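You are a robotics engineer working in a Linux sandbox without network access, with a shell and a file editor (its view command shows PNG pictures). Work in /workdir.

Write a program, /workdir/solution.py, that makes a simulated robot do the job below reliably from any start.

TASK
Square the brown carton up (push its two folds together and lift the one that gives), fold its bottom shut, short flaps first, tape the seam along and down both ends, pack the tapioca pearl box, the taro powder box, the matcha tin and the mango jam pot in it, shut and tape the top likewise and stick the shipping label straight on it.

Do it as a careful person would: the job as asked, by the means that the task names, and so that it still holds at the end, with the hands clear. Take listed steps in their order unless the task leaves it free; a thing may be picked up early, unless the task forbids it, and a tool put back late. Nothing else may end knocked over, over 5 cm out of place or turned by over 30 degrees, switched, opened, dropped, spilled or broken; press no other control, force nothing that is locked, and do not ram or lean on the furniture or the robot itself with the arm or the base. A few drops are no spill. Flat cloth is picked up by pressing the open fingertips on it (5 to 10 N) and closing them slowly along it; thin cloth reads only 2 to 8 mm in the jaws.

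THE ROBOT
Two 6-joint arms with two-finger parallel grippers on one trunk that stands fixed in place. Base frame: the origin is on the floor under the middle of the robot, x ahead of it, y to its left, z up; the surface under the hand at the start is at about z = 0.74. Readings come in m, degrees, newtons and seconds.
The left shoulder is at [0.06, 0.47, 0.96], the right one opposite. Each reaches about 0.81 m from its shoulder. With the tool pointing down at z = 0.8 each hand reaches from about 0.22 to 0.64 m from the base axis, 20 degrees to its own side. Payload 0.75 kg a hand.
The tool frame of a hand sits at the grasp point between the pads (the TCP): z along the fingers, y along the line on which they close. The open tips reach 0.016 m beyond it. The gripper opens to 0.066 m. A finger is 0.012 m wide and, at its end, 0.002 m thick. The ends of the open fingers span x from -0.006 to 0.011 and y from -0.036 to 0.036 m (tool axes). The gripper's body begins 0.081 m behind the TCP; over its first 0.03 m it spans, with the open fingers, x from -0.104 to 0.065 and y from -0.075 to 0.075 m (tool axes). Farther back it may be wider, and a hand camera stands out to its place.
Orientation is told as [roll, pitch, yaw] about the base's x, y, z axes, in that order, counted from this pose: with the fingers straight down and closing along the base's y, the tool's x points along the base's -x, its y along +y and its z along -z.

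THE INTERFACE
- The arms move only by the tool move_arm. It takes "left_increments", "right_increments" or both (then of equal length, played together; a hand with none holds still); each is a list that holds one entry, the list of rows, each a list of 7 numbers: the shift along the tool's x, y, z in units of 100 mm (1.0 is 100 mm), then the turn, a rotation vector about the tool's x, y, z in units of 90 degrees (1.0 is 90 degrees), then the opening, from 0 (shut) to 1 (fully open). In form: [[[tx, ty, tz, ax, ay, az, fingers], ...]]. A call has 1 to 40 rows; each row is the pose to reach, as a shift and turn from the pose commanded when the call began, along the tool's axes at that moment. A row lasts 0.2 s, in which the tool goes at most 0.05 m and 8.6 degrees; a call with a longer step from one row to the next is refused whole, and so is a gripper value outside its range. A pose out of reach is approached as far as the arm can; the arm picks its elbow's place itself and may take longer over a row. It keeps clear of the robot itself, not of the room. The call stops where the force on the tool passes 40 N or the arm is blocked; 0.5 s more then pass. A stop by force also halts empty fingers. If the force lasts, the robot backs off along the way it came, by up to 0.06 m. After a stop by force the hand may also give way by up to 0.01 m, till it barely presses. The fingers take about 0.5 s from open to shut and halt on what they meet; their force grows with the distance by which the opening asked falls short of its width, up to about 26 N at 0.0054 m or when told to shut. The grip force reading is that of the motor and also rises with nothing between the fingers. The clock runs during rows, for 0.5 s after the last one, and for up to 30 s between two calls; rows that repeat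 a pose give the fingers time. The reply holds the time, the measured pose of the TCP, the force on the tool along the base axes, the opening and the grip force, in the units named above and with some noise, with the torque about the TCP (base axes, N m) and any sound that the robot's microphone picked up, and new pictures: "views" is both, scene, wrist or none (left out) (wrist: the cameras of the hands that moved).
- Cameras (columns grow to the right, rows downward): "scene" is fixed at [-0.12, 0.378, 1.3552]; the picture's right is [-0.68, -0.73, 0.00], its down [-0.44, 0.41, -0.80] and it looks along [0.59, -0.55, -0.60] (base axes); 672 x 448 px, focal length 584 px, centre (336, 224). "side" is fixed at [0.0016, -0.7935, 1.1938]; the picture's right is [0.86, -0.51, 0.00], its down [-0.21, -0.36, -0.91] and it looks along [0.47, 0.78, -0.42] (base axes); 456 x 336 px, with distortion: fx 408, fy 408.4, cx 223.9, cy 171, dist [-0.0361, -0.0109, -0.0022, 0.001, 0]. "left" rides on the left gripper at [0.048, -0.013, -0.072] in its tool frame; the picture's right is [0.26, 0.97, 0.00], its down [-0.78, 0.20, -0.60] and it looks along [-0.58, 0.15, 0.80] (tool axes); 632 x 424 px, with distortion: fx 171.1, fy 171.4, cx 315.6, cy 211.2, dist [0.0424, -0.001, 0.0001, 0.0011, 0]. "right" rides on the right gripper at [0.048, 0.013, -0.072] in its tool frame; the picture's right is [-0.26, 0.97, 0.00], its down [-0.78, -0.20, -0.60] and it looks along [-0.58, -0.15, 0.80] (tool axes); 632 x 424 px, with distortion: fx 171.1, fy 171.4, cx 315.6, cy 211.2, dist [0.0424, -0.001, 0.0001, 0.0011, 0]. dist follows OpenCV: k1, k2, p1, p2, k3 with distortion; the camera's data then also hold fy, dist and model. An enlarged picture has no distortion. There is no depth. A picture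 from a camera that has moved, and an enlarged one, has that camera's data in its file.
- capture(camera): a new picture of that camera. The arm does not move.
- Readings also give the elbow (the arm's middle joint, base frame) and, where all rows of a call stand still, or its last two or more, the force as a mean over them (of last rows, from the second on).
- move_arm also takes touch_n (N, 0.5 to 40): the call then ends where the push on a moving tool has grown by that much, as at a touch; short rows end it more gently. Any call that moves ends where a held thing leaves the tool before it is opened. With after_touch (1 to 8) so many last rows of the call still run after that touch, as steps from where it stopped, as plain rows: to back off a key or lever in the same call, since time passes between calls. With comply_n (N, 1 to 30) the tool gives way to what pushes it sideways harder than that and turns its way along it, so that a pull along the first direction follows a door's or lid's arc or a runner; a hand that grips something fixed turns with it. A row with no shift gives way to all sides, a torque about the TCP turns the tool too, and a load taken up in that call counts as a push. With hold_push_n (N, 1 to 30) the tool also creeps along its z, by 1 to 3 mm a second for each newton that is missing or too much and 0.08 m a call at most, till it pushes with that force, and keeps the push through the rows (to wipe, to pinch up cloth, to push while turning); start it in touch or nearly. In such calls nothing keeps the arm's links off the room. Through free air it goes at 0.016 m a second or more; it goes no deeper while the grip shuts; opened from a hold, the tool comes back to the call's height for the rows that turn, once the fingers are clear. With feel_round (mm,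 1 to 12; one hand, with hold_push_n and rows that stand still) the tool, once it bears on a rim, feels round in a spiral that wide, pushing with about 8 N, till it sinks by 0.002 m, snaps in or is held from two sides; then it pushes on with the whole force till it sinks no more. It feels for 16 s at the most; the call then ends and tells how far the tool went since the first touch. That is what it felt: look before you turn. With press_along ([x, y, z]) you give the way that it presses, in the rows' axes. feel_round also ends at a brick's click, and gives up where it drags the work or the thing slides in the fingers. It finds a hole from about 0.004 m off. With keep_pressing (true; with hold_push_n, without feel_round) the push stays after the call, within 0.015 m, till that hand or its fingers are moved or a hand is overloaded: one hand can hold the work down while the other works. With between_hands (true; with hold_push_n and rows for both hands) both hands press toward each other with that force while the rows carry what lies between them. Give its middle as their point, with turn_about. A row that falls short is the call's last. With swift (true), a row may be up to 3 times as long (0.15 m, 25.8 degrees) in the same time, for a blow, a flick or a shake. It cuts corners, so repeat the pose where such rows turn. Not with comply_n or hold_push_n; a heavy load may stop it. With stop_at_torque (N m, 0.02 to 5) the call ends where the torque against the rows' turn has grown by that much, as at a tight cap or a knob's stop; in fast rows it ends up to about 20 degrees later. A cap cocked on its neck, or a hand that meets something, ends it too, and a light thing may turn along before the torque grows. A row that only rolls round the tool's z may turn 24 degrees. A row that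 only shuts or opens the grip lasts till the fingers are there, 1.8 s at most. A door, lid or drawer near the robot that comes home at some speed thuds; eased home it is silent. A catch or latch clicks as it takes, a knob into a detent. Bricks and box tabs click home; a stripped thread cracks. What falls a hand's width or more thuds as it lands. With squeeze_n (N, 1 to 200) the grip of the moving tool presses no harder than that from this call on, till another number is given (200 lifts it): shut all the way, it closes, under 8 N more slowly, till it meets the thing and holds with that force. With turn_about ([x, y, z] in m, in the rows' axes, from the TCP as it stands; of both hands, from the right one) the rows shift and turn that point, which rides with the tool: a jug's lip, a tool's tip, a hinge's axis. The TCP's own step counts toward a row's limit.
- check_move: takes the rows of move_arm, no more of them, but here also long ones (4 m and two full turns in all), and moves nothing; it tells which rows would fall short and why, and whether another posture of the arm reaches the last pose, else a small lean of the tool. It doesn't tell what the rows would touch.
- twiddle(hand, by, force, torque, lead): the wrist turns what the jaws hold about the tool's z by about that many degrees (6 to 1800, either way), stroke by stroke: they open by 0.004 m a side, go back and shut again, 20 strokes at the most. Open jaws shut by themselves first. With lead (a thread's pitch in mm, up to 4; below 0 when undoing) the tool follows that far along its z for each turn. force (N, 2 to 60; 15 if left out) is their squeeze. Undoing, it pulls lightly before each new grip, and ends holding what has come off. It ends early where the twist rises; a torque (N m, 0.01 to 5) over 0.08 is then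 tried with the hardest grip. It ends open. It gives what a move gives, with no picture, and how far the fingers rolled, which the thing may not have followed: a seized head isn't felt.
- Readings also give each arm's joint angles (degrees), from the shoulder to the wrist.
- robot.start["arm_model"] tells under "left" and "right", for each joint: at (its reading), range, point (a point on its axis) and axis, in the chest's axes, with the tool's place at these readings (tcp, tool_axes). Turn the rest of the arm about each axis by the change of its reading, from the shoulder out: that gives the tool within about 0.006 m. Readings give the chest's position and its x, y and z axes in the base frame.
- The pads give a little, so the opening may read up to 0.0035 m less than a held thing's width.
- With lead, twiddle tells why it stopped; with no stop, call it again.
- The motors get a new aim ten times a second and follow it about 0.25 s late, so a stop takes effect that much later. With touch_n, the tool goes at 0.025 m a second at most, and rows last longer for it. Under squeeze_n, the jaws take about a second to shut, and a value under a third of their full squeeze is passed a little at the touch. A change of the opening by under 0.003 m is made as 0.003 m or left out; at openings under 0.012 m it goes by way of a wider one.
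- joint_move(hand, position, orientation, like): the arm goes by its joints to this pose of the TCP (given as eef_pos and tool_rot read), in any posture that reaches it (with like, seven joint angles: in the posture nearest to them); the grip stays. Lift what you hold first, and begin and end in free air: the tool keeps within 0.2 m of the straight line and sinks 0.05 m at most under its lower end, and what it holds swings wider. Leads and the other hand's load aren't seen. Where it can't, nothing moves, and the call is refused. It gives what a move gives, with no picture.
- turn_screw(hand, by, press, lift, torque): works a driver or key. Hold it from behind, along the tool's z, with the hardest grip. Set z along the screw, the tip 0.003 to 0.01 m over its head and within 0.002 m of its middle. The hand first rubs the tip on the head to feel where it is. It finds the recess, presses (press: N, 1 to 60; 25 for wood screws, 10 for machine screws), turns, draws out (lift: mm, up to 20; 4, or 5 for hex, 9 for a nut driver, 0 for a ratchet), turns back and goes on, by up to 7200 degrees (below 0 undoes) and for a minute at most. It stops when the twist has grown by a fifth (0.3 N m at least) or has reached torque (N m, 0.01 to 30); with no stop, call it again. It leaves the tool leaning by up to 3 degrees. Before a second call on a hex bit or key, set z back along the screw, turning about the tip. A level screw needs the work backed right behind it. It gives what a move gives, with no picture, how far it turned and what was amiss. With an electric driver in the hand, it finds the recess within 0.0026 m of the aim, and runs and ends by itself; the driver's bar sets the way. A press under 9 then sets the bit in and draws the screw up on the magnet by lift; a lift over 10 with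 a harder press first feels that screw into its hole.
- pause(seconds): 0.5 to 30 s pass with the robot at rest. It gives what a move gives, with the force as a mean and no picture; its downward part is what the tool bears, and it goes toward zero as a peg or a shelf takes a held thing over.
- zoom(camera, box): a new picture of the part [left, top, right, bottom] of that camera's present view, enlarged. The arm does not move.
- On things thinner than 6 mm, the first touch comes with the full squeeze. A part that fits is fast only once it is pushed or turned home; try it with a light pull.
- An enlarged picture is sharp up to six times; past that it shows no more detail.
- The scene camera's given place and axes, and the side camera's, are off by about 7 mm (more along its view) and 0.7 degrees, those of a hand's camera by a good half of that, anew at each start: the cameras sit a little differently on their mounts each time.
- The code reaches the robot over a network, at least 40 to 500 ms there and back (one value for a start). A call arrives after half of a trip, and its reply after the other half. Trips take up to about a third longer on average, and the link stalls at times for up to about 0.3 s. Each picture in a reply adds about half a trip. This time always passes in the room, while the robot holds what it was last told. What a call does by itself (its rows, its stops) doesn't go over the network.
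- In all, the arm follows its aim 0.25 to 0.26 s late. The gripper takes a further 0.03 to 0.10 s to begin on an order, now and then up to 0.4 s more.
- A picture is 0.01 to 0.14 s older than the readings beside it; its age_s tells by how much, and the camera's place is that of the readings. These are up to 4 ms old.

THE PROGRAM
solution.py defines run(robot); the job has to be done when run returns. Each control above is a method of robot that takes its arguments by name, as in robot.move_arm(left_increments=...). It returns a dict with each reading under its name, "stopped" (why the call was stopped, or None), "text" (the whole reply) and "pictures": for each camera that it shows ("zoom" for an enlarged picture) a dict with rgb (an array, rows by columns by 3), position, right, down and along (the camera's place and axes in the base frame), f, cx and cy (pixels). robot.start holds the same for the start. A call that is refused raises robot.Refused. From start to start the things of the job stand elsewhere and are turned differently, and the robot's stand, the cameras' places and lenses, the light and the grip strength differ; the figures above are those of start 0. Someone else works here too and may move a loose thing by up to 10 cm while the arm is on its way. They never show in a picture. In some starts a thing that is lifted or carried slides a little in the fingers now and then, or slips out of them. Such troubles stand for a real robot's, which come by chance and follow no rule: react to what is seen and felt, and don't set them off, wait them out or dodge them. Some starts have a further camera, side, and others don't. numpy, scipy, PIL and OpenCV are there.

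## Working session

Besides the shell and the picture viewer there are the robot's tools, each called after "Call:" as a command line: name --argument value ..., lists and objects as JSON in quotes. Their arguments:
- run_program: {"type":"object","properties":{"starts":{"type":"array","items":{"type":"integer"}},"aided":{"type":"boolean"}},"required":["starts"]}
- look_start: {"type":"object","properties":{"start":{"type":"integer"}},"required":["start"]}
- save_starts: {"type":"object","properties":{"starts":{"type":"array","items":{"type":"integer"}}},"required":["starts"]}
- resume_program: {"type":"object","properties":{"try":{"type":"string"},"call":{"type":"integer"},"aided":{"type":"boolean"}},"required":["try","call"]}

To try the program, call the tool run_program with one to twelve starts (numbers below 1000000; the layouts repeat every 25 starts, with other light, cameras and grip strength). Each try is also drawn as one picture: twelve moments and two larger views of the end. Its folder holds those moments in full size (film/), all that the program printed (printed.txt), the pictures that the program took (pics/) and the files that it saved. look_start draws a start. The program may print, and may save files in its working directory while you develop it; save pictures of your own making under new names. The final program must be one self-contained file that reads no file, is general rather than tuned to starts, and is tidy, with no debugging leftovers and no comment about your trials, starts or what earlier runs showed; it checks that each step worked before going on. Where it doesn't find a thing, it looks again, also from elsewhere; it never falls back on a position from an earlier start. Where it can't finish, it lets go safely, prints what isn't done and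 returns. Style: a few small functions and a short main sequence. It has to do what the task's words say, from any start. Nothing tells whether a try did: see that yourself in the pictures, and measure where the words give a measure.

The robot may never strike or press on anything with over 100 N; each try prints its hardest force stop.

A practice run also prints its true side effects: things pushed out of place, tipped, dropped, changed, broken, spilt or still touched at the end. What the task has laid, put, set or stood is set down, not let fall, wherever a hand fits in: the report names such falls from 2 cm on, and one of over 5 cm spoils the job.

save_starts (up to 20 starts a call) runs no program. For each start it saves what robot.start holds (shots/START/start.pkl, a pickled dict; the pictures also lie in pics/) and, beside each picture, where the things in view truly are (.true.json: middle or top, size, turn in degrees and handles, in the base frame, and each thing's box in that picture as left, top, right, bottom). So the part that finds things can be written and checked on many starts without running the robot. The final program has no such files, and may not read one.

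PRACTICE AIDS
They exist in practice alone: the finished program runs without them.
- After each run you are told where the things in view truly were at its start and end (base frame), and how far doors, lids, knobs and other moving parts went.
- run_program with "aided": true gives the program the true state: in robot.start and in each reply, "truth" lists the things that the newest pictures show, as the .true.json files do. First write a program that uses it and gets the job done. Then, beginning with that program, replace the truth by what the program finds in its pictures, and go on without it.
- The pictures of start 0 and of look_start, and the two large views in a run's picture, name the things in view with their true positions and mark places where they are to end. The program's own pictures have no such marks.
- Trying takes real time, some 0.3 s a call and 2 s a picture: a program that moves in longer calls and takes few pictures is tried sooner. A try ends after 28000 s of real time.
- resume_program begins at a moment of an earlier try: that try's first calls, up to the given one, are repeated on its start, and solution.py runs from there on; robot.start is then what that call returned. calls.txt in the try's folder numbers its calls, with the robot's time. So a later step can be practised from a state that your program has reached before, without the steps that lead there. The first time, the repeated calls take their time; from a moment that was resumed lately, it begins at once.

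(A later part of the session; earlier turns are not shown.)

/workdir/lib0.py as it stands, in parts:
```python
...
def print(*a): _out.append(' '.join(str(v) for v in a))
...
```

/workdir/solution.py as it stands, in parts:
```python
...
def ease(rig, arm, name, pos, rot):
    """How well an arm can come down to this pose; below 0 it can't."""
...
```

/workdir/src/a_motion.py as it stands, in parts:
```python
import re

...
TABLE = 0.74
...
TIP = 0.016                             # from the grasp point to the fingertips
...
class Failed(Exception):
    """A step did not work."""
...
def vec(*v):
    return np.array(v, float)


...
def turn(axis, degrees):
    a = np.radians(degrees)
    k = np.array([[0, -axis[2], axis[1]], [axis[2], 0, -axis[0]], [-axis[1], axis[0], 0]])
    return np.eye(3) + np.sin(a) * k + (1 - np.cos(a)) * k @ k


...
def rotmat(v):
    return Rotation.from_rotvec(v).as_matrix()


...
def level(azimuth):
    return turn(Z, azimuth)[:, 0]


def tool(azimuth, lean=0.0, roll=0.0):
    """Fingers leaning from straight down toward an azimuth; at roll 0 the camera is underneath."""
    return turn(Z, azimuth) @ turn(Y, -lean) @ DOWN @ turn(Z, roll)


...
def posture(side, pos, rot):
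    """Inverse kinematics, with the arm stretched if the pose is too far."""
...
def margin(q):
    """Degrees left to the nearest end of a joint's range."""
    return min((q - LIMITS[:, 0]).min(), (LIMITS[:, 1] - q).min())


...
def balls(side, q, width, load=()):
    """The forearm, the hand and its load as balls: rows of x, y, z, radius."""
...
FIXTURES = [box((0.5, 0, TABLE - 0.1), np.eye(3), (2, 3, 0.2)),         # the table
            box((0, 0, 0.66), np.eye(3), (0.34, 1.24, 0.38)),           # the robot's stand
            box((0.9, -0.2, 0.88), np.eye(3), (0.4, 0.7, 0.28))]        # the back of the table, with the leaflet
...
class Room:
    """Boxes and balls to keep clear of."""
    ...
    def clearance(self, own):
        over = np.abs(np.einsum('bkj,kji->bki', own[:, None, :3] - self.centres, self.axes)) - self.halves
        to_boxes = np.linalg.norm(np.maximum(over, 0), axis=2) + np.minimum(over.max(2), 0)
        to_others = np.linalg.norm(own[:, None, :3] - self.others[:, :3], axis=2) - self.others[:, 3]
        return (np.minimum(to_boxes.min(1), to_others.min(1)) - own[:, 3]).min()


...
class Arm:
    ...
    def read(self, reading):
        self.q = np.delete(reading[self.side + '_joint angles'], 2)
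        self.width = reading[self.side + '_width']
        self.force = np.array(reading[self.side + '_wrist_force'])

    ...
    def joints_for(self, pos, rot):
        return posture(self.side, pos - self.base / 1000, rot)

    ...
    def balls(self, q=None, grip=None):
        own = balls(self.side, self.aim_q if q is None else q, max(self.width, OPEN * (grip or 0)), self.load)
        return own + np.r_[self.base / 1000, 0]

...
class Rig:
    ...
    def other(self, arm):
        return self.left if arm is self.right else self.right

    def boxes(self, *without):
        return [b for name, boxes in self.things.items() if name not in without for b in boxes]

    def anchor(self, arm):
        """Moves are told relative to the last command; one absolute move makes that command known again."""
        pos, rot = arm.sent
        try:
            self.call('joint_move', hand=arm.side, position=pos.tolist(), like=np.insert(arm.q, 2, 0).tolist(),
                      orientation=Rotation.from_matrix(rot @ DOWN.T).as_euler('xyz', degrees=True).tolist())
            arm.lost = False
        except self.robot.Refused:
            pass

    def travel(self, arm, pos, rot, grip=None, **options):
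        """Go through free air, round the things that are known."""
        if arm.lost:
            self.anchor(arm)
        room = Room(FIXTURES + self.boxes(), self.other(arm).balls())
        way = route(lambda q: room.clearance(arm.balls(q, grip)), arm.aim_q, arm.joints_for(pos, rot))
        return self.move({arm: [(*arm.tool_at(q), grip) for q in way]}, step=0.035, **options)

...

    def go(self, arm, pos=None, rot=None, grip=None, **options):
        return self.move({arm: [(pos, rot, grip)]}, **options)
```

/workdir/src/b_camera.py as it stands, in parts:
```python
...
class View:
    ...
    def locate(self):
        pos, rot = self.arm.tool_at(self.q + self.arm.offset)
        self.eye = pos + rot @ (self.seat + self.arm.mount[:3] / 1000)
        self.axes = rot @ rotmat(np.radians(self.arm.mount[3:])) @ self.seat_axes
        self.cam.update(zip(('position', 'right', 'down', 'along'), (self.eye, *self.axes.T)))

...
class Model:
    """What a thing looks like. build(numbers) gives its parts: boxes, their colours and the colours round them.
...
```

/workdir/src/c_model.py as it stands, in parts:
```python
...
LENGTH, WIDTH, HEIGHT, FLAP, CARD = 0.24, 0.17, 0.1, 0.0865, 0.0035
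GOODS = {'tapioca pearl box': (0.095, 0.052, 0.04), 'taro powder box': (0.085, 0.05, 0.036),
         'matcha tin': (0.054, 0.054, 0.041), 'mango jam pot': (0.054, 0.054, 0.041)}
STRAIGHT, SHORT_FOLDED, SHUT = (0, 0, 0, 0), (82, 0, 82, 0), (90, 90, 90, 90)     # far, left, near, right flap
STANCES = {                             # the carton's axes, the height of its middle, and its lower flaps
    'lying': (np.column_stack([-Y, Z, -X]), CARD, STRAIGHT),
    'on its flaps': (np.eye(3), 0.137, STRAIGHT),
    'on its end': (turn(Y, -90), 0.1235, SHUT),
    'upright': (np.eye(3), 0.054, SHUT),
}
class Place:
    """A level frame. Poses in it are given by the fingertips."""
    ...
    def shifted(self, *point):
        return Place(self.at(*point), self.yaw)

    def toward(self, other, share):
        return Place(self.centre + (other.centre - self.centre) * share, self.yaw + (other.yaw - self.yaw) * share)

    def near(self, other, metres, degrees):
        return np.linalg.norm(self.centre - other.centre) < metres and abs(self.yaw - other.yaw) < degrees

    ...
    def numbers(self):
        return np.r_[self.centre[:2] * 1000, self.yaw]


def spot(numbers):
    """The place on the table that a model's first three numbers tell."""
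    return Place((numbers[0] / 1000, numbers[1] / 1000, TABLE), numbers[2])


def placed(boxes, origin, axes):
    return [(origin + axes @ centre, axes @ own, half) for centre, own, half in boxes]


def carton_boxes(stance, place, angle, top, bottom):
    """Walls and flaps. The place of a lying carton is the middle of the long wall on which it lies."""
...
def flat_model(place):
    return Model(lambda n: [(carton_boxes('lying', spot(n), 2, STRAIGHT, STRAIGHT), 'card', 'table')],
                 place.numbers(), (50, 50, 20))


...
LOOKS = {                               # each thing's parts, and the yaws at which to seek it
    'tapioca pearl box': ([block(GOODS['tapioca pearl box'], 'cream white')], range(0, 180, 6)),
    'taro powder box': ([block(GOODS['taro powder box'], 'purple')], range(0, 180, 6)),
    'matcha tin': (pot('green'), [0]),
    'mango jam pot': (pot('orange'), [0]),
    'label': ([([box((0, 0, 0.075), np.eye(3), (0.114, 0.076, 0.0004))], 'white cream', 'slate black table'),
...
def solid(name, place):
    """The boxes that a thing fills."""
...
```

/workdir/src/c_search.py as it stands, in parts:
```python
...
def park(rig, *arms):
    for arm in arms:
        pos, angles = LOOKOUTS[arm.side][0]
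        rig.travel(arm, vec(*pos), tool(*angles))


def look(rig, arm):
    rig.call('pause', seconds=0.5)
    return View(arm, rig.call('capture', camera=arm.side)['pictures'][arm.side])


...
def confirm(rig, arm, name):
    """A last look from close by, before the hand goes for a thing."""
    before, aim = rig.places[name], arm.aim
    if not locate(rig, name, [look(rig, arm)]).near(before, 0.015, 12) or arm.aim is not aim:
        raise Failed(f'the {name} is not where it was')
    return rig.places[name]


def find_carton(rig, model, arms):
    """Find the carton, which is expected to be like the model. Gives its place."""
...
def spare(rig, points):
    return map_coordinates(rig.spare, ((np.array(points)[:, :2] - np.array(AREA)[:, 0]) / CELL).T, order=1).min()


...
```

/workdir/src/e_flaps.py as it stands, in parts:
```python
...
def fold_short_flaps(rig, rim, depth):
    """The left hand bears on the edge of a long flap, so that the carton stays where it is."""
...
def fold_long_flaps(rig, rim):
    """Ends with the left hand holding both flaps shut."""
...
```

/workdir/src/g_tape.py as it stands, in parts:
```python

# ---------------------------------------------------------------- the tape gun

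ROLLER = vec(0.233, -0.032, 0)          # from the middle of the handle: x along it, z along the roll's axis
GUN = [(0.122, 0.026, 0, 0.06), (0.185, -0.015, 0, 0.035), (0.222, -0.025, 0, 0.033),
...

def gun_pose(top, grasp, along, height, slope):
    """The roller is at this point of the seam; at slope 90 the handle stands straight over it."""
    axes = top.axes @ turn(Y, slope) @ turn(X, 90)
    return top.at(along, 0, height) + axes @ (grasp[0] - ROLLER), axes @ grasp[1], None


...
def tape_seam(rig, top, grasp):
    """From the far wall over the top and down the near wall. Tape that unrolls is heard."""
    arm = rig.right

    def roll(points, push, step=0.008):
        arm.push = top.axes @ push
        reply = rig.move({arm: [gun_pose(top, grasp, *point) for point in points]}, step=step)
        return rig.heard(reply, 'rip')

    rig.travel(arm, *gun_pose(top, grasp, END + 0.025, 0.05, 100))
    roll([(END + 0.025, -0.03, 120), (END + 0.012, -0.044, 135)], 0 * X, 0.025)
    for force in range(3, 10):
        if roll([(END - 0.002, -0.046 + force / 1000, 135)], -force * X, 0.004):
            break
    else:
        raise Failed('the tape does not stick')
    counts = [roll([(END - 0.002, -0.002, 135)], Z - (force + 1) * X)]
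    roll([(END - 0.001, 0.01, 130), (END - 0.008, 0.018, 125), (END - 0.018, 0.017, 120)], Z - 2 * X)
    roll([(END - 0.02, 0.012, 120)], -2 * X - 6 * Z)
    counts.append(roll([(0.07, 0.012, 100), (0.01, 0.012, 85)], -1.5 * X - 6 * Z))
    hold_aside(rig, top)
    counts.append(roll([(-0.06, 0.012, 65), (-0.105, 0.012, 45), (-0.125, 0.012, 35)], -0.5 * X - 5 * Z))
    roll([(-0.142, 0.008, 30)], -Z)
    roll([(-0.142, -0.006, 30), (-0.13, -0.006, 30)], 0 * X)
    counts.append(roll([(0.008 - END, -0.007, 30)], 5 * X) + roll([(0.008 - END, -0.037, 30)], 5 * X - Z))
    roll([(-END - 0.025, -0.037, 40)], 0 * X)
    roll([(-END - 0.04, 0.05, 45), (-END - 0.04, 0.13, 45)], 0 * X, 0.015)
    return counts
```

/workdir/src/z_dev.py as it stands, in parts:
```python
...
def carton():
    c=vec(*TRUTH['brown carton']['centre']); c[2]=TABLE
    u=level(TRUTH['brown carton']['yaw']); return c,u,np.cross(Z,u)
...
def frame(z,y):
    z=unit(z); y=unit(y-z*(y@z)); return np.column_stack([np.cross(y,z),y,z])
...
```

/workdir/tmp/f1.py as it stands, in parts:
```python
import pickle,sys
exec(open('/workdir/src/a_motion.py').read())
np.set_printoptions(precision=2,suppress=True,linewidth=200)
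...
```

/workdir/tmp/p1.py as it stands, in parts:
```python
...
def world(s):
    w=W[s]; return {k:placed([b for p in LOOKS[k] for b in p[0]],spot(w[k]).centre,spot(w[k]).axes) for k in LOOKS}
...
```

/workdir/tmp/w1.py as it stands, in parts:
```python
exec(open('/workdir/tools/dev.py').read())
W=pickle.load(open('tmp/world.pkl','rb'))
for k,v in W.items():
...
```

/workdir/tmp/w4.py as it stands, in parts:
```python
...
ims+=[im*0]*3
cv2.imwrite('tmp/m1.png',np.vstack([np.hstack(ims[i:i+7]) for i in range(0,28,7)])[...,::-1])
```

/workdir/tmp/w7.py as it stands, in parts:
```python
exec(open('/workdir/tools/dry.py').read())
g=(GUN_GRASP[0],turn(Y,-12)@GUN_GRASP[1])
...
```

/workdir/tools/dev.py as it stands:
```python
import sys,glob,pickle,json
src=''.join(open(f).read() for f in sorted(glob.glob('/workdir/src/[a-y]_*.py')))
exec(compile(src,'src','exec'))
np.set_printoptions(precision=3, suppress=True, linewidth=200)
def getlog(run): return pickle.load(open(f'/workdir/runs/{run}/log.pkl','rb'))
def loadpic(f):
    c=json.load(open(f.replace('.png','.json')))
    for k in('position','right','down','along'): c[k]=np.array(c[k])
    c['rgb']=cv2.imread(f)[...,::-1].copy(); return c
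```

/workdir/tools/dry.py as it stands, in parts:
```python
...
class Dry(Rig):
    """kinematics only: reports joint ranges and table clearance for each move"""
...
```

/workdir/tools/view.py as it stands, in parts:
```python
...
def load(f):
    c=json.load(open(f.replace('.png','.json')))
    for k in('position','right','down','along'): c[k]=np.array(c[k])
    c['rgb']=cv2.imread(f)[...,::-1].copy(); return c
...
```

```bash
cd /workdir
python3 - <<'EOF'
s=open('src/a_motion.py').read()
s=s.replace("""    def anchor(self, arm):""",'''    def ease(self, arm, poses, *without):
        """From 0 to 1, how well the arm can take these poses; below 0 it can't."""
        postures = [arm.joints_for(*pose[:2]) for pose in poses]
        joints = (min(map(margin, postures)) - 8) / 20
        if joints < 0:
            return joints
        room = Room(FIXTURES[1:2] + self.boxes(*without))
        return min(1, joints, room.clearance(arm.balls(postures[0], 1)) / 0.015)

    def anchor(self, arm):''')
s=s.replace("""    def go(self, arm, pos=None, rot=None, grip=None, **options):
        return self.move({arm: [(pos, rot, grip)]}, **options)
""",'''    def go(self, arm, pos=None, rot=None, grip=None, **options):
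        return self.move({arm: [(pos, rot, grip)]}, **options)

    def release(self, arms, opening, lift):
        self.move({arm: [(None, None, opening)] for arm in arms})
        self.move({arm: [(arm.aim[0] + lift * Z, None, None)] for arm in arms})
''')
open('src/a_motion.py','w').write(s)
EOF
cat > src/d_square.py <<'EOF'


# ---------------------------------------------------------------- squaring the carton

WORK = Place((0.345, -0.16, TABLE), -35)        # where both hands reach all of the carton
PACK = Place((0.36, -0.23, TABLE), -20)         # where the right hand reaches all of its inside
PINCH = tool(22, 90, -90)                       # takes the upper flap of a lying carton


def rim_of(place, stance):
    """The frame of a standing carton at the height of its upper folds."""
    return place.shifted(0, 0, STANCES[stance][1] + HEIGHT / 2)


def slant(angle):
    """From the middle of a standing carton to the middle of its left wall, if its corners have this angle."""
    return level(angle) * (WIDTH + CARD) / 2


def pin_pose(flat, inward=0.0, height=0.007):
    """The left fingertips on the narrow ledge that the lowest flap shows. A lying carton's x points away."""
    return flat.pose(vec(inward - HEIGHT / 2 - FLAP + 0.002, 0.04, height), tool(-25, 48, 55), 0)


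def fold_pose(flat, angle=0, gap=0.001, height=0.003):
    """The right fingertips at the right fold, which has risen by this angle."""
    reach = WIDTH - 0.02 * np.clip((angle - 15) / 30, 0, 1)
    a = np.radians(angle)
    return flat.pose(vec(-0.015, -LENGTH / 2 - WIDTH * np.cos(a) - gap, height + reach * np.sin(a)), tool(90, 15), 1)


def upper_edge(angle):
    """The point at which the upper flap of a carton that lies on its side is taken."""
    return vec(-HEIGHT / 2 - FLAP, 0.06 - WIDTH * np.cos(np.radians(angle)), WIDTH * np.sin(np.radians(angle)) + 0.005)


def opening_place(rig):
    """Where both hands can work on the flat carton and it has room to rise."""
    far_side = [vec(0.137, y, 0) for y in np.linspace(-0.29, 0.14, 12)] + [vec(x, 0.15, 0) for x in (0, 0.05, 0.1)]
    pin, pinch = Room(FIXTURES[1:2]), upper_edge(62) - 0.02 * X

    def merit(flat):
        postures = [(rig.left, rig.left.joints_for(*pin_pose(flat)[:2])),
                    (rig.right, rig.right.joints_for(*flat.pose(pinch, PINCH)[:2]))]
        return min(spare(rig, [flat.at(*point) for point in far_side]) / 0.02,
                   *((margin(q) - 6) / 10 for _, q in postures),
                   *((pin.clearance(arm.balls(q)) + 0.02) / 0.025 for arm, q in postures))

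    return max((spot(n) for n in product(range(420, 491, 10), range(-220, -129, 10), range(-15, 7, 3))), key=merit)


def drag_flat(rig, goal):
    """Slide the flat carton under the right fingertips till it lies at the goal. Gives its place."""
    arm = rig.right

    def press(place, height):
        return place.pose(vec(0, -WIDTH / 2, height), tool(0), 1)

    for _ in range(5):
        flat = find_carton(rig, flat_model(rig.places['carton']), rig.arms)
        if flat.near(goal, 0.007, 2.5):
            return flat
        rig.travel(arm, *press(flat, 0.06))
        rig.move({arm: [press(flat, 0.012)]}, step=0.012)
        arm.push = -8 * Z
        rig.move({arm: [press(flat, 0.008)] + [press(flat.toward(goal, t), 0.008) for t in (0, 0.5, 1, 1)]}, step=0.01)
        arm.push = 0 * Z
        rig.move({arm: [press(goal, 0.015), press(goal, 0.06)]})
        rig.places['carton'] = goal
    raise Failed('the flat carton does not slide')


def push_folds(rig, flat):
    """The left hand keeps the left fold in place; the right one pushes the other toward it and lifts it."""
    left, right = rig.arms
    rig.travel(right, *fold_pose(flat, gap=0.012, height=0.1))
    rig.travel(left, *pin_pose(flat, height=0.07))
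    rig.move({left: [pin_pose(flat, -0.005)]}, step=0.01)
    rig.move({left: [pin_pose(flat, 0.004)]}, step=0.002)
    left.push = -18 * Z
    rig.move({left: [pin_pose(flat, 0.004, 0.005)]})
    rig.move({right: [fold_pose(flat, gap=0.012)]}, step=0.012)
    rig.move({right: [fold_pose(flat)]}, step=0.004)
    for angle in (0, 10, 20, 30, 45, 60, 75, 90, 100, 110):
        right.push = flat.axes @ Y * 11 * np.clip((65 - angle) / 40, 0, 1)
        rig.move({right: [fold_pose(flat, angle)]}, step=0.008)
    rig.call('pause', seconds=15)
    rig.move({right: [fold_pose(flat, angle) for angle in range(100, 39, -10)] + [fold_pose(flat, 40, 0.02, 0.07)]},
             step=0.012)
    left.push = 0 * Z
    rig.move({left: [pin_pose(flat, height=0.015), pin_pose(flat, -0.01, 0.12)]})


def pinch_flaps(rig, *arms):
    rig.move({arm: [(None, None, 0)] for arm in arms})
    if not all(0.0012 < arm.width < 0.008 for arm in arms):
        raise Failed('a flap is not in the fingers')


def stand_up(rig, lying, edge, depth, goal):
    """Pinch the upper flap of a lying carton and stand the carton up with that flap on top.

    edge: where to take the flap; depth: from there to the carton's far end; goal: that point's place at the
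    end, with x pointing out of the carton.
    """
    arm, bite = rig.right, 0.04
    rig.travel(arm, *lying.pose(edge - 0.02 * PINCH[:, 2], PINCH, 1))
    rig.move({arm: [lying.pose(edge + bite * X, PINCH)]}, step=0.012)
    pinch_flaps(rig, arm)
    depth -= bite
    path = []
    for angle in range(0, 91, 10):
        s, c = np.sin(np.radians(angle)), np.cos(np.radians(angle))
        tips = lying.at(*(edge + bite * X))
        tips += (vec(0.25 + edge[2], goal.centre[1], 0) - tips) * (1 - c)
        tips[2] = TABLE + depth * s + edge[2] * c + 0.02 + 0.05 * s
        path.append(Place(tips, lying.yaw).pose(0 * Z, turn(Y, angle) @ PINCH))
    above = goal.shifted(0, 0, depth + 0.07)
    path += [Place(tips, lying.yaw).toward(above, t).pose(0 * Z, turn(Y, 90) @ PINCH) for t in np.arange(1, 7) / 6]
    rig.move({arm: path}, step=0.015)
    rig.go(arm, arm.aim[0] - 0.07 * Z, step=0.01)
    rig.release([arm], 0.6, 0.07)


def flap_poses(rim, angle, height=FLAP - 0.035):
    """The left and the right hand's pose on the long flaps."""
    return [rim.pose(side * (slant(angle) - 0.05 * X) + height * Z, tool(0, lean)) for side, lean in ((1, 35), (-1, 22))]


def take_flaps(rig, rim, angle):
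    for arm, (pos, rot, _) in zip(rig.arms, flap_poses(rim, angle, FLAP + 0.03)):
        rig.travel(arm, pos, rot, 1)
    carry(rig, rim, angle)
    pinch_flaps(rig, *rig.arms)


def carry(rig, rim, angle, torque=0):
    """Move the hands that are on the long flaps; the torque bends the walls."""
    apart = 2 * slant(angle) - 0.1 * X
    for arm, side in zip(rig.arms, (1, -1)):
        arm.push = side * rim.axes @ apart * torque / (0.2 * slant(angle)[1])
    rig.move({arm: [pose] for arm, pose in zip(rig.arms, flap_poses(rim, angle))}, step=0.012)


def overbend(rig, rim, angle):
    """The walls spring back, so bend them well past square, in the air; then set the carton down at its place."""
    goal = Place(WORK.at(0, 0, rim.centre[2] - TABLE), WORK.yaw)
    lifted = goal.shifted(0, 0, 0.06)
    take_flaps(rig, rim, angle)
    carry(rig, rim.shifted(0, 0, 0.06), angle)
    carry(rig, lifted, angle)
    for to in np.linspace(angle, 137, 7)[1:]:
        carry(rig, lifted, to, 0.27 * min(1, (to - angle) / 50))
    rig.call('pause', seconds=15)
    for to in np.linspace(137, 89, 5)[1:]:
        carry(rig, lifted, to, 0.27 * (to - 89) / 48)
    carry(rig, goal.shifted(0, 0, 0.002), 89)
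    rig.release(rig.arms, 0.5, 0.07)


def slide(rig, rim, goal):
    """Draw the open carton to the goal by its long flaps."""
    take_flaps(rig, rim, 90)
    for t in np.linspace(0, 1, 5):
        carry(rig, rim.toward(goal, t).shifted(0, 0, 0.002), 90)
    rig.release(rig.arms, 0.5, 0.07)


def clamp_poses(middle, tilt, gap=0.0, roll=0):
    """Both hands on the long walls. Tilted fingertips reach further, but slide on the card."""
    out = WIDTH / 2 + CARD + gap + 0.005 * np.sin(np.radians(tilt))
    return [middle.pose(side * out * Y, turn(Y, roll - 22 * side) @ tool(-90 * side, 90 - tilt), 1) for side in (1, -1)]


def clamp(rig, middle, tilt, force=0, **options):
    for arm, side in zip(rig.arms, (1, -1)):
        arm.push = middle.axes @ Y * -side * force
    rig.move({arm: [pose] for arm, pose in zip(rig.arms, clamp_poses(middle, tilt, **options))}, step=0.012)


def tip_over(rig, rim):
    """Lay the carton, which stands bottom up, on its far end. Gives its place."""
    start = rim.shifted(-0.01, 0, -0.05)
    middle = Place((0.37, -0.17, start.centre[2]), -10)
    for arm, pose in zip(rig.arms, clamp_poses(start, 42, gap=0.025)):
        rig.travel(arm, *pose)
    clamp(rig, start, 42)
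    for t in np.linspace(0, 1, 6):
        clamp(rig, start.toward(middle, t), 42 - 38 * t * t, force=8)
    for roll in range(0, 91, 15):
        a = np.radians(roll)
        place = middle.shifted(0.03 * roll / 90, 0, 0.14 * np.cos(a) + 0.1335 * np.sin(a) - 0.12)
        clamp(rig, place, 4, force=10, roll=roll)
    place = place.shifted(0, 0, -0.021)
    for force, gap in ((10, 0), (0, 0), (0, 0.03)):
        clamp(rig, place, 4, force, gap=gap, roll=90)
    rig.move({arm: [(arm.aim[0] + vec(0, 0.03 * side, 0.1), None, None)] for arm, side in zip(rig.arms, (1, -1))})
    return spot(place.numbers())
EOF
sed -i 's/^import re$/import re\nfrom itertools import product/' src/a_motion.py
cat > src/f_goods.py <<'EOF'


# ---------------------------------------------------------------- the goods

BITE = 0.007                            # from the top of a thing down to the grasp point
PACKING = 15, 180                       # the lean and roll with which a hand fits into the carton
SLOTS = (1, 1), (-1, 1), (1, -1), (-1, -1)      # far or near, left or right


def hold(name, place, spin, lean, roll):
    """The pose of a hand that holds one of the goods across its width."""
    return place.at(0, 0, GOODS[name][2] - BITE), place.axes @ tool(spin, lean, roll)


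def grip_ease(rig, arm, name, place, grip):
    pos, rot = hold(name, place, *grip)
    return rig.ease(arm, [(pos, rot), (pos + 0.07 * Z, rot)], name)


def grips(name, styles):
    length, width, _ = GOODS[name]
    return [(spin, *style) for spin in range(0, 360, 180 if length > width else 20) for style in styles]


def packing_grip(rig, name, place):
    return max((grip_ease(rig, rig.right, name, place, grip), grip) for grip in grips(name, [PACKING]))


def plan_carry(rig, name, spots):
    """The best arm, grip and spot for bringing a thing to one of the spots, which are (merit, place)."""
    styles = list(product((0, 15, 30, 45), (0, 180)))
    takes = sorted(((grip_ease(rig, arm, name, rig.places[name], grip) - 0.002 * grip[1], k, grip)
                    for k, arm in enumerate(rig.arms) for grip in grips(name, styles)), reverse=True)
    best, plan = 0, None
    for take, k, grip in takes[:30]:
        for merit, place in sorted(spots, key=lambda spot: -spot[0]):
            if min(take, merit) > best + 0.02:
                value = min(take, merit, grip_ease(rig, rig.arms[k], name, place, grip))
                if value > best:
                    best, plan = value, (rig.arms[k], grip, place)
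    return plan


def pick(rig, arm, name, grip):
    park(rig, rig.other(arm))
    pos, rot = hold(name, rig.places[name], *grip)
    rig.travel(arm, pos + 0.07 * Z, rot, 1)
    place = confirm(rig, arm, name)
    pos, rot = hold(name, place, *grip)
    rig.go(arm, pos + 0.05 * Z, rot)
    rig.go(arm, pos, step=0.012)
    rig.go(arm, grip=0)
    length, width, height = GOODS[name]
    if abs(arm.width - width) > 0.006:
        raise Failed(f'the {name} is not in the fingers')
    del rig.things[name]
    arm.load = [(*rot.T @ (place.at(end * (length - width) / 2, 0, height / 2) - pos), 0.033) for end in (-1, 1)]
    arm.weight = 1.3, np.zeros(3)
    rig.go(arm, pos + 0.07 * Z)


def put(rig, arm, pos, rot, way=(0.07 * Z,)):
    """Come down by way of these offsets, let go and go back."""
    rig.travel(arm, pos + way[0], rot)
    rig.move({arm: [(pos + offset, rot, None) for offset in (*way[1:], 0.015 * Z)]}, step=0.012)
    arm.load, arm.weight = [], (0, np.zeros(3))
    rig.go(arm, pos, step=0.005)
    rig.go(arm, grip=1)
    rig.move({arm: [(pos + offset, rot, None) for offset in way[::-1]]}, step=0.02)


def shift(rig, name, *choices):
    """Bring one of the goods to a spot from the first of the lists that an arm can serve."""
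    plan = next(filter(None, (plan_carry(rig, name, spots) for spots in choices)), None)
    if not plan:
        raise Failed(f'the {name} is out of reach')
    arm, grip, rig_place = plan
    pick(rig, arm, name, grip)
    put(rig, arm, *hold(name, rig_place, *grip))
    rig.places[name] = rig_place
    locate(rig, name, [look(rig, arm)])


def stow(rig, name, carton, end, side):
    """The hand is nearly as wide as the carton: it swings its fingers aside and threads in end by end."""
    _, width, height = GOODS[name]
    swing = turn(X, 15 * side)
    pos = vec(end * 0.055, side * 0.012, 2 * CARD) + swing @ vec(0, side * width / 2, height - BITE)
    way = [carton.axes @ vec(0, side * out, up) for out, up in
           ((0.002, 0.21), (0.002, 0.08), (-0.009, 0.068), (-0.009, 0.04), (0, 0.03))]
    put(rig, rig.right, carton.at(*pos), carton.axes @ swing @ tool(90 - 90 * end, *PACKING), way)
EOF
python3 - <<'EOF'
s=open('/workdir/src/g_tape.py').read()
a=s.index('ROLLER = '); b=s.index('def gun_pose')
s=s[:a]+'''ROLLER = vec(0.228, -0.0325, 0)         # from the middle of the handle: x along it, z along the roll's axis
GUN = [(0.1245, 0.0265, 0, 0.06), (0.18, -0.015, 0, 0.035), (0.217, -0.025, 0, 0.033), (-0.05, 0, 0, 0.022),
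       (0, 0, 0, 0.022)]
GUN_HEIGHT = 0.029
GUN_GRASP = vec(0.0406, 0, 0.001), tool(0, 42, 180)
GUN_REST = Place((0.37, -0.645, TABLE), 0)
END = LENGTH / 2 + CARD + 0.012         # the roller's middle when it touches an end wall


def handle_pose(place, height=0.0, grip=None):
    return place.at(*(GUN_GRASP[0] + (GUN_HEIGHT + height) * Z)), place.axes @ GUN_GRASP[1], grip


def grasp_gun(rig):
    arm = rig.right
    rig.travel(arm, *handle_pose(rig.places['tape gun'], 0.09, 0.8))
    place = confirm(rig, arm, 'tape gun')
    rig.move({arm: [handle_pose(place, 0.06), handle_pose(place)]}, step=0.012)
    rig.go(arm, grip=0)
    if abs(arm.width - 0.02) > 0.005:
        raise Failed('the tape gun is not in the fingers')
    del rig.things['tape gun']
    return place


def leave_gun(rig, place):
    rig.release([rig.right], 0.8, 0.09)
    rig.places['tape gun'] = place
    if not locate(rig, 'tape gun', [look(rig, rig.right)]).near(place, 0.025, 12):
        raise Failed('the tape gun is not at its place')


def slide_gun(rig, goal):
    """Gives the place at which it was."""
    place = grasp_gun(rig)
    rig.move({rig.right: [handle_pose(goal)]}, step=0.012)
    leave_gun(rig, goal)
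    return place


def carry_gun(arm, grasp):
    """grasp: the hand's pose in the gun's frame."""
    def in_hand(point):
        return grasp[1].T @ (point - grasp[0])

    arm.load = [(*in_hand(ball[:3]), ball[3]) for ball in GUN]
    arm.weight, arm.point = (3.0, in_hand(vec(0.105, 0.01, 0))), in_hand(ROLLER)


def see_grasp(rig):
    """The gun sags in the fingers. Gives the hand's pose in the gun's frame."""
    view = look(rig, rig.right)
    pos, rot = rig.right.pose()

    def grasp(n):
        return GUN_GRASP[0] + n[:3] / 1000, rotmat(np.radians(n[3:])) @ GUN_GRASP[1]

    def build(n):
        at, own = grasp(n)
        axes = rot @ own.T
        return [(placed(boxes, pos - axes @ (at + GUN_HEIGHT * Z), axes), *colours)
                for boxes, *colours in LOOKS['tape gun'][0]]

    model = Model(build, (0, 0, 0, 0, -12, 0), (3, 1, 3, 2, 6, 2), 0.008)
    fit([view], model, (24, 12, 6, 3, 2))
    if model.share < 0.5:
        raise Failed('the tape gun does not sit well in the fingers')
    return grasp(model.numbers)


def take_gun(rig):
    """Gives the hand's pose in the gun's frame."""
    arm, place = rig.right, grasp_gun(rig)
    carry_gun(arm, GUN_GRASP)
    rig.move({arm: [handle_pose(place, 0.12)]}, step=0.012)
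    grasp = see_grasp(rig)
    carry_gun(arm, grasp)
    return grasp


def put_gun_down(rig, place):
    arm = rig.right
    rig.travel(arm, *handle_pose(place, 0.11))
    rig.move({arm: [handle_pose(place, 0.03)]}, step=0.012)
    arm.load, arm.weight, arm.point = [], (0, 0 * Z), TIP * Z
    rig.move({arm: [handle_pose(place)]}, step=0.008)
    leave_gun(rig, place)


'''+s[b:]
s=s.replace("(-END - 0.04, 0.13, 45)]","(-END - 0.025, 0.12, 58)]")
open('/workdir/src/g_tape.py','w').write(s)
EOF
cat > tmp/z1.py <<'EOF'
exec(open('/workdir/tools/dry.py').read())
IM={}
def px(p): return np.stack([(0.4-p[...,1])*700,(0.72-p[...,0])*700],-1).astype(int)
class Z1(Dry):
    def move(self,paths,**k):
        r=Dry.move(self,paths,**k)
        for a in paths:
            for q in a.trace:
                for b in balls(a.side,q,a.width,a.load):
                    h=b[2]-TABLE-self.H
                    if h<b[3]: cv2.circle(im,tuple(px(b).tolist()),int(700*np.sqrt(b[3]**2-max(h,0)**2)),self.col,-1)
        return r
    def call(self,name,**k):
        r=Dry.call(self,name,**k)
        for a in self.arms: a.width=max(a.width,.003)
        return r
def outline_(bs,col):
    P=np.array([c+a@(h*vec(i,j,k)) for c,a,h in bs for i in(-1,1) for j in(-1,1) for k in(-1,1)])
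    cv2.polylines(im,[cv2.convexHull(px(P))],True,col)
ims=[]
for H in(.055,.09):
    im=np.full((420,800,3),255,np.uint8); rig=Z1(1 if H<.06 else 0); rig.H=H; L,R=rig.arms; park(rig,L,R)
    flat=Place((.46,-.18,TABLE),-6); rig.col=(255,0,0); push_folds(rig,flat); park(rig,L,R); outline_(carton_boxes('lying',flat,2,STRAIGHT,STRAIGHT),rig.col)
    rig.col=(0,200,0); a=62; stand_up(rig,flat,upper_edge(a),.273,Place(WORK.at(*(vec(.06,0,0)-slant(a))),WORK.yaw-90)); park(rig,L,R)
    rim=rim_of(WORK,'on its flaps'); overbend(rig,rim,a); park(rig,L,R)
    for a in(55,90): outline_(carton_boxes('on its flaps',WORK,a,STRAIGHT,STRAIGHT),rig.col)
    rig.col=(0,0,255); rig.verbose=0; fold_short_flaps(rig,rim,138); park(rig,L,R); fold_long_flaps(rig,rim); park(rig,R); tape_seam(rig,rim,(GUN_GRASP[0],turn(Y,-12)@GUN_GRASP[1])); L.push=0*Z; park(rig,L,R)
    rig.col=(255,0,255); rig.verbose=H<.06; p=tip_over(rig,rim); park(rig,L,R); outline_(carton_boxes('on its end',p,90,STRAIGHT,SHUT),rig.col)
    stand_up(rig,p,vec(-.129,0,.2452),.1825,PACK.shifted(.1217,0,0)); park(rig,L,R); outline_(carton_boxes('upright',PACK,90,STRAIGHT,SHUT),rig.col)
    rig.col=(0,200,200); slide(rig,rim_of(PACK,'upright'),rim_of(WORK,'upright')); park(rig,L,R); rig.verbose=0
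    rim=rim_of(WORK,'upright'); fold_short_flaps(rig,rim,128); park(rig,L,R); fold_long_flaps(rig,rim); park(rig,R); tape_seam(rig,rim,(GUN_GRASP[0],turn(Y,-12)@GUN_GRASP[1])); L.push=0*Z; park(rig,L,R)
    outline_(solid('tape gun',GUN_REST),(0,0,0))
    for w in pickle.load(open('tmp/world.pkl','rb')).values():
        outline_(solid('label',spot(w['label'])),(200,200,200))
        for k in GOODS: cv2.circle(im,tuple(px(spot(w[k]).centre).tolist()),2,(0,0,0),-1)
    for y in np.arange(-.6,.4,.1): cv2.putText(im,'%.1f'%y,tuple(px(vec(.13,y)).tolist()),0,.35,(0,0,0)); cv2.line(im,tuple(px(vec(.13,y)).tolist()),tuple(px(vec(.17,y)).tolist()),(0,0,0))
    for x in np.arange(.2,.7,.1): cv2.putText(im,'-%.1f'%x,tuple((px(vec(x,.4))+(0,4)).tolist()),0,.35,(0,0,0))
    ims.append(im)
cv2.imwrite('tmp/m1.png',np.vstack(ims)[...,::-1])
EOF
python3 tmp/z1.py 2>&1 | cut -c1-130 | awk '!s[$1 $2]++'
```

```text
push_folds:881 l margin 12 table 5 other 281 step 1 [ 75  51  68 -66  35  31] [ 76  58  69 -59  38  40]
push_folds:882 l margin 11 table 5 other 276 step 0 [ 75  58  67 -66  35  39] [ 76  59  68 -65  35  40]
push_folds:884 l margin 11 table 8 other 277 step 0 [ 75  59  67 -66  35  39] [ 75  59  67 -65  35  39]
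push_folds:894 l margin 11 table 8 other 249 step 3 [ 75  45  67 -66  35  25] [ 76  59  70 -54  41  39]
stand_up:910 r margin 32 table 5 other 401 step 3 [   5  -19  111 -115   75  -26] [ 81  29 146   6  88  86]
stand_up:911 r margin 32 table 5 other 385 step 3 [  67   29  143 -129   85   84] [  81   29  146 -115   88   86]
pinch_flaps:898 r margin 35 table 5 other 385 step 0 [  67   29  143 -129   85   84] [  67   29  143 -129   85   84]
stand_up:923 r margin 30 table 5 other 322 step 11 [  25  -18   91 -129   35  -62] [ 67  29 145  19  87  92]
take_flaps:935 l margin 10 table 246 other 228 step 3 [ 36  -6  30 -18  73  -9] [66 43 98  2 76 31]
take_flaps:935 r margin 38 table 247 other 7 step 5 [  5 -19  97 -22  75 -26] [ 58  -3 111   6  88  94]
carry:945 l margin 10 table 199 other 7 step 5 [ 66  40  30 -20  61  31] [ 66  43  50 -18  76  36]
carry:945 r margin 38 table 185 other 7 step 2 [ 58  -3  97 -23  76  94] [ 58  -1 107 -22  88  99]
pinch_flaps:898 l margin 30 table 199 other 7 step 0 [ 66  40  50 -20  61  36] [ 66  40  50 -20  61  36]
clamp:981 l margin 11 table 76 other 179 step 2 [ 41  53  66 104  65 -72] [ 41  59  69 105  67 -59]
tip_over:1000 l margin 11 table 55 other 297 step 3 [ 35  43  70 101  71 -63] [ 38  59  79 105  71 -56]
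Traceback (most recent call last):
  File "/workdir/tmp/z1.py", line 30, in <module>
    rig.col=(0,200,200); slide(rig,rim_of(PACK,'upright'),rim_of(WORK,'upright')); park(rig,L,R); rig.verbose=0
                         ~~~~~^^^^^^^^^^^^^^^^^^^^^^^^^^^^^^^^^^^^^^^^^^^^^^^^^^^
  File "src", line 966, in slide
Failed: a pose is out of reach
```

View /workdir/tmp/m1.png

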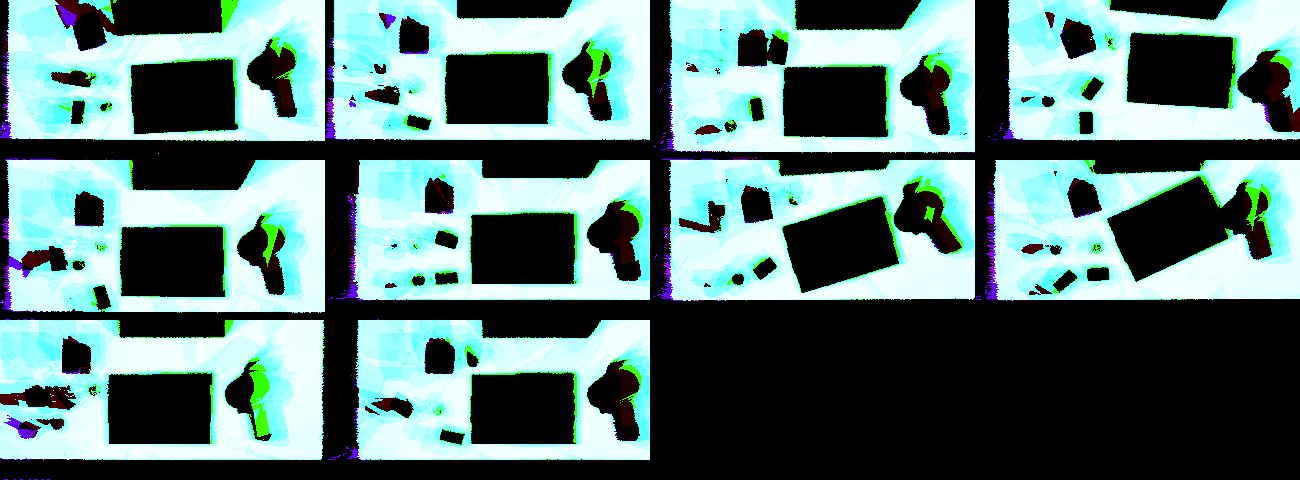

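```bash
cd /workdir && cat > tmp/w9.py <<'EOF'
exec(open('/workdir/tools/dry.py').read())
rig=Dry(0); L,R=rig.arms; name='tapioca pearl box'
for P in(WORK,Place((.35,-.18,TABLE),-35),Place((.35,-.18,TABLE),-25),Place((.35,-.2,TABLE),-30),Place((.35,-.2,TABLE),-20),PACK):
    rig.things={'carton':carton_boxes('upright',P,90,STRAIGHT,SHUT)}; o=[]
    for end,side in SLOTS:
        swing=turn(X,15*side); pos=P.at(*(vec(end*.055,side*.012,.007)+swing@vec(0,side*.026,.033))); rot=P.axes@swing@tool(90-90*end,*PACKING)
        o.append(round(min(margin(posture('right',pos+h*Z,rot)) for h in(0,.1,.21))))
    rim=rim_of(P,'upright'); lm=[round(margin(posture('left',*flap_poses(rim,90,h)[0][:2]))) for h in(FLAP-.035,FLAP+.015)]
    best={}
    for x,y,yaw in product(np.arange(.26,.56,.02),np.arange(-.1,.12,.015),range(0,180,15)):
        s=Place((x,y,TABLE),yaw); e=packing_grip(rig,name,s)[0]
        if e>best.get(round(x,2),(0,))[0]: best[round(x,2)]=(round(e,2),round(y,3),yaw)
    print(P.numbers(),o,lm,' '.join(f'{k}:{v[0]}/{v[1]}/{v[2]}' for k,v in best.items()))
EOF
python3 tmp/w9.py
```

```text
[ 345. -160.  -35.] [23, 29, 32, 29] [36, 39] 0.26:0.41/0.05/150 0.28:0.3/0.065/135 0.3:0.55/0.065/45 0.32:0.46/0.065/45 0.34:0.45/0.05/30 0.36:0.24/0.05/15 0.38:0.15/0.035/0 0.4:0.2/0.02/0 0.42:0.06/0.005/120 0.44:0.07/-0.01/165 0.46:0.08/-0.025/165 0.48:0.07/-0.04/165 0.5:0.04/-0.055/165 0.54:0.23/-0.1/75
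[ 350. -180.  -35.] [21, 28, 34, 29] [32, 35] 0.26:0.55/0.035/150 0.28:0.45/0.05/135 0.3:0.62/0.05/45 0.32:0.54/0.05/30 0.34:0.59/0.035/30 0.36:0.41/0.035/15 0.38:0.45/0.02/15 0.4:0.36/0.005/0 0.42:0.23/-0.01/165 0.44:0.24/-0.01/0 0.46:0.24/-0.025/0 0.48:0.23/-0.04/0 0.5:0.2/-0.055/0 0.52:0.15/-0.07/0 0.54:0.09/-0.085/0 0.56:0.01/-0.1/0
[ 350. -180.  -25.] [19, 32, 37, 27] [30, 33] 0.26:0.55/0.035/150 0.28:0.49/0.035/135 0.3:0.62/0.05/45 0.32:0.68/0.035/30 0.34:0.59/0.035/30 0.36:0.55/0.02/15 0.38:0.45/0.005/0 0.4:0.36/0.005/0 0.42:0.38/-0.01/0 0.44:0.32/-0.025/0 0.46:0.24/-0.025/0 0.48:0.23/-0.04/0 0.5:0.2/-0.055/0 0.54:0.12/-0.1/75
[ 350. -200.  -30.] [18, 30, 37, 29] [27, 29] 0.26:0.68/0.02/150 0.28:0.59/0.035/135 0.3:0.62/0.05/45 0.32:0.8/0.02/30 0.34:0.72/0.02/30 0.36:0.68/0.005/15 0.38:0.58/0.005/15 0.4:0.5/-0.01/0 0.42:0.52/-0.025/0 0.44:0.52/-0.04/0 0.46:0.39/-0.055/165 0.48:0.37/-0.055/0 0.5:0.34/-0.07/0 0.52:0.29/-0.085/0 0.54:0.23/-0.1/0 0.56:0.01/-0.1/0
[ 350. -200.  -20.] [15, 33, 39, 28] [24, 26] 0.26:0.68/0.035/135 0.28:0.72/0.02/135 0.3:0.62/0.05/45 0.32:0.92/0.005/30 0.34:0.76/0.005/15 0.36:0.68/0.005/15 0.38:0.61/-0.01/0 0.4:0.61/-0.01/15 0.42:0.52/-0.025/0 0.44:0.5/-0.04/0 0.46:0.38/-0.04/0 0.48:0.37/-0.055/0 0.5:0.29/-0.055/15 0.52:0.15/-0.07/0 0.54:0.09/-0.085/0 0.56:0.01/-0.1/0
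[ 360. -230.  -20.] [13, 34, 41, 28] [13, -4] 0.26:0.91/0.005/135 0.28:0.85/-0.01/135 0.3:0.85/-0.01/135 0.32:1/-0.01/30 0.34:0.95/-0.01/30 0.36:0.91/-0.025/15 0.38:0.82/-0.025/15 0.4:0.75/-0.04/0 0.42:0.75/-0.055/0 0.44:0.64/-0.055/0 0.46:0.63/-0.07/0 0.48:0.55/-0.07/15 0.5:0.46/-0.085/0 0.52:0.38/-0.085/15 0.54:0.23/-0.1/0 0.56:0.12/-0.1/15
```

```bash
cd /workdir && sed -i 's/PACK = Place((0.36, -0.23, TABLE), -20) /PACK = Place((0.35, -0.2, TABLE), -25)  /; s/flap_poses(rim, angle, FLAP + 0.03)/flap_poses(rim, angle, FLAP + 0.02)/' src/d_square.py && python3 tmp/z1.py 2>&1 | cut -c1-130 | awk '!s[$1 $2]++' | tail -8
```

```text
pinch_flaps:898 r margin 35 table 5 other 385 step 0 [  67   29  143 -129   85   84] [  67   29  143 -129   85   84]
stand_up:923 r margin 30 table 5 other 322 step 11 [  25  -18   91 -129   35  -62] [ 67  29 145  19  87  92]
take_flaps:935 r margin 40 table 238 other 7 step 5 [  5 -19  99 -22  75 -26] [ 58  -3 111   6  86  95]
carry:945 l margin 15 table 199 other 7 step 4 [ 66  40  35 -20  61  32] [ 66  42  50 -18  73  36]
carry:945 r margin 40 table 185 other 7 step 2 [ 58  -3  99 -23  76  95] [ 58  -1 107 -22  86  99]
pinch_flaps:898 l margin 30 table 199 other 7 step 0 [ 66  40  50 -20  61  36] [ 66  40  50 -20  61  36]
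clamp:981 l margin 11 table 76 other 179 step 2 [ 41  53  66 104  65 -72] [ 41  59  69 105  67 -59]
tip_over:1000 l margin 11 table 55 other 297 step 3 [ 35  43  70 101  71 -63] [ 38  59  79 105  71 -56]
```

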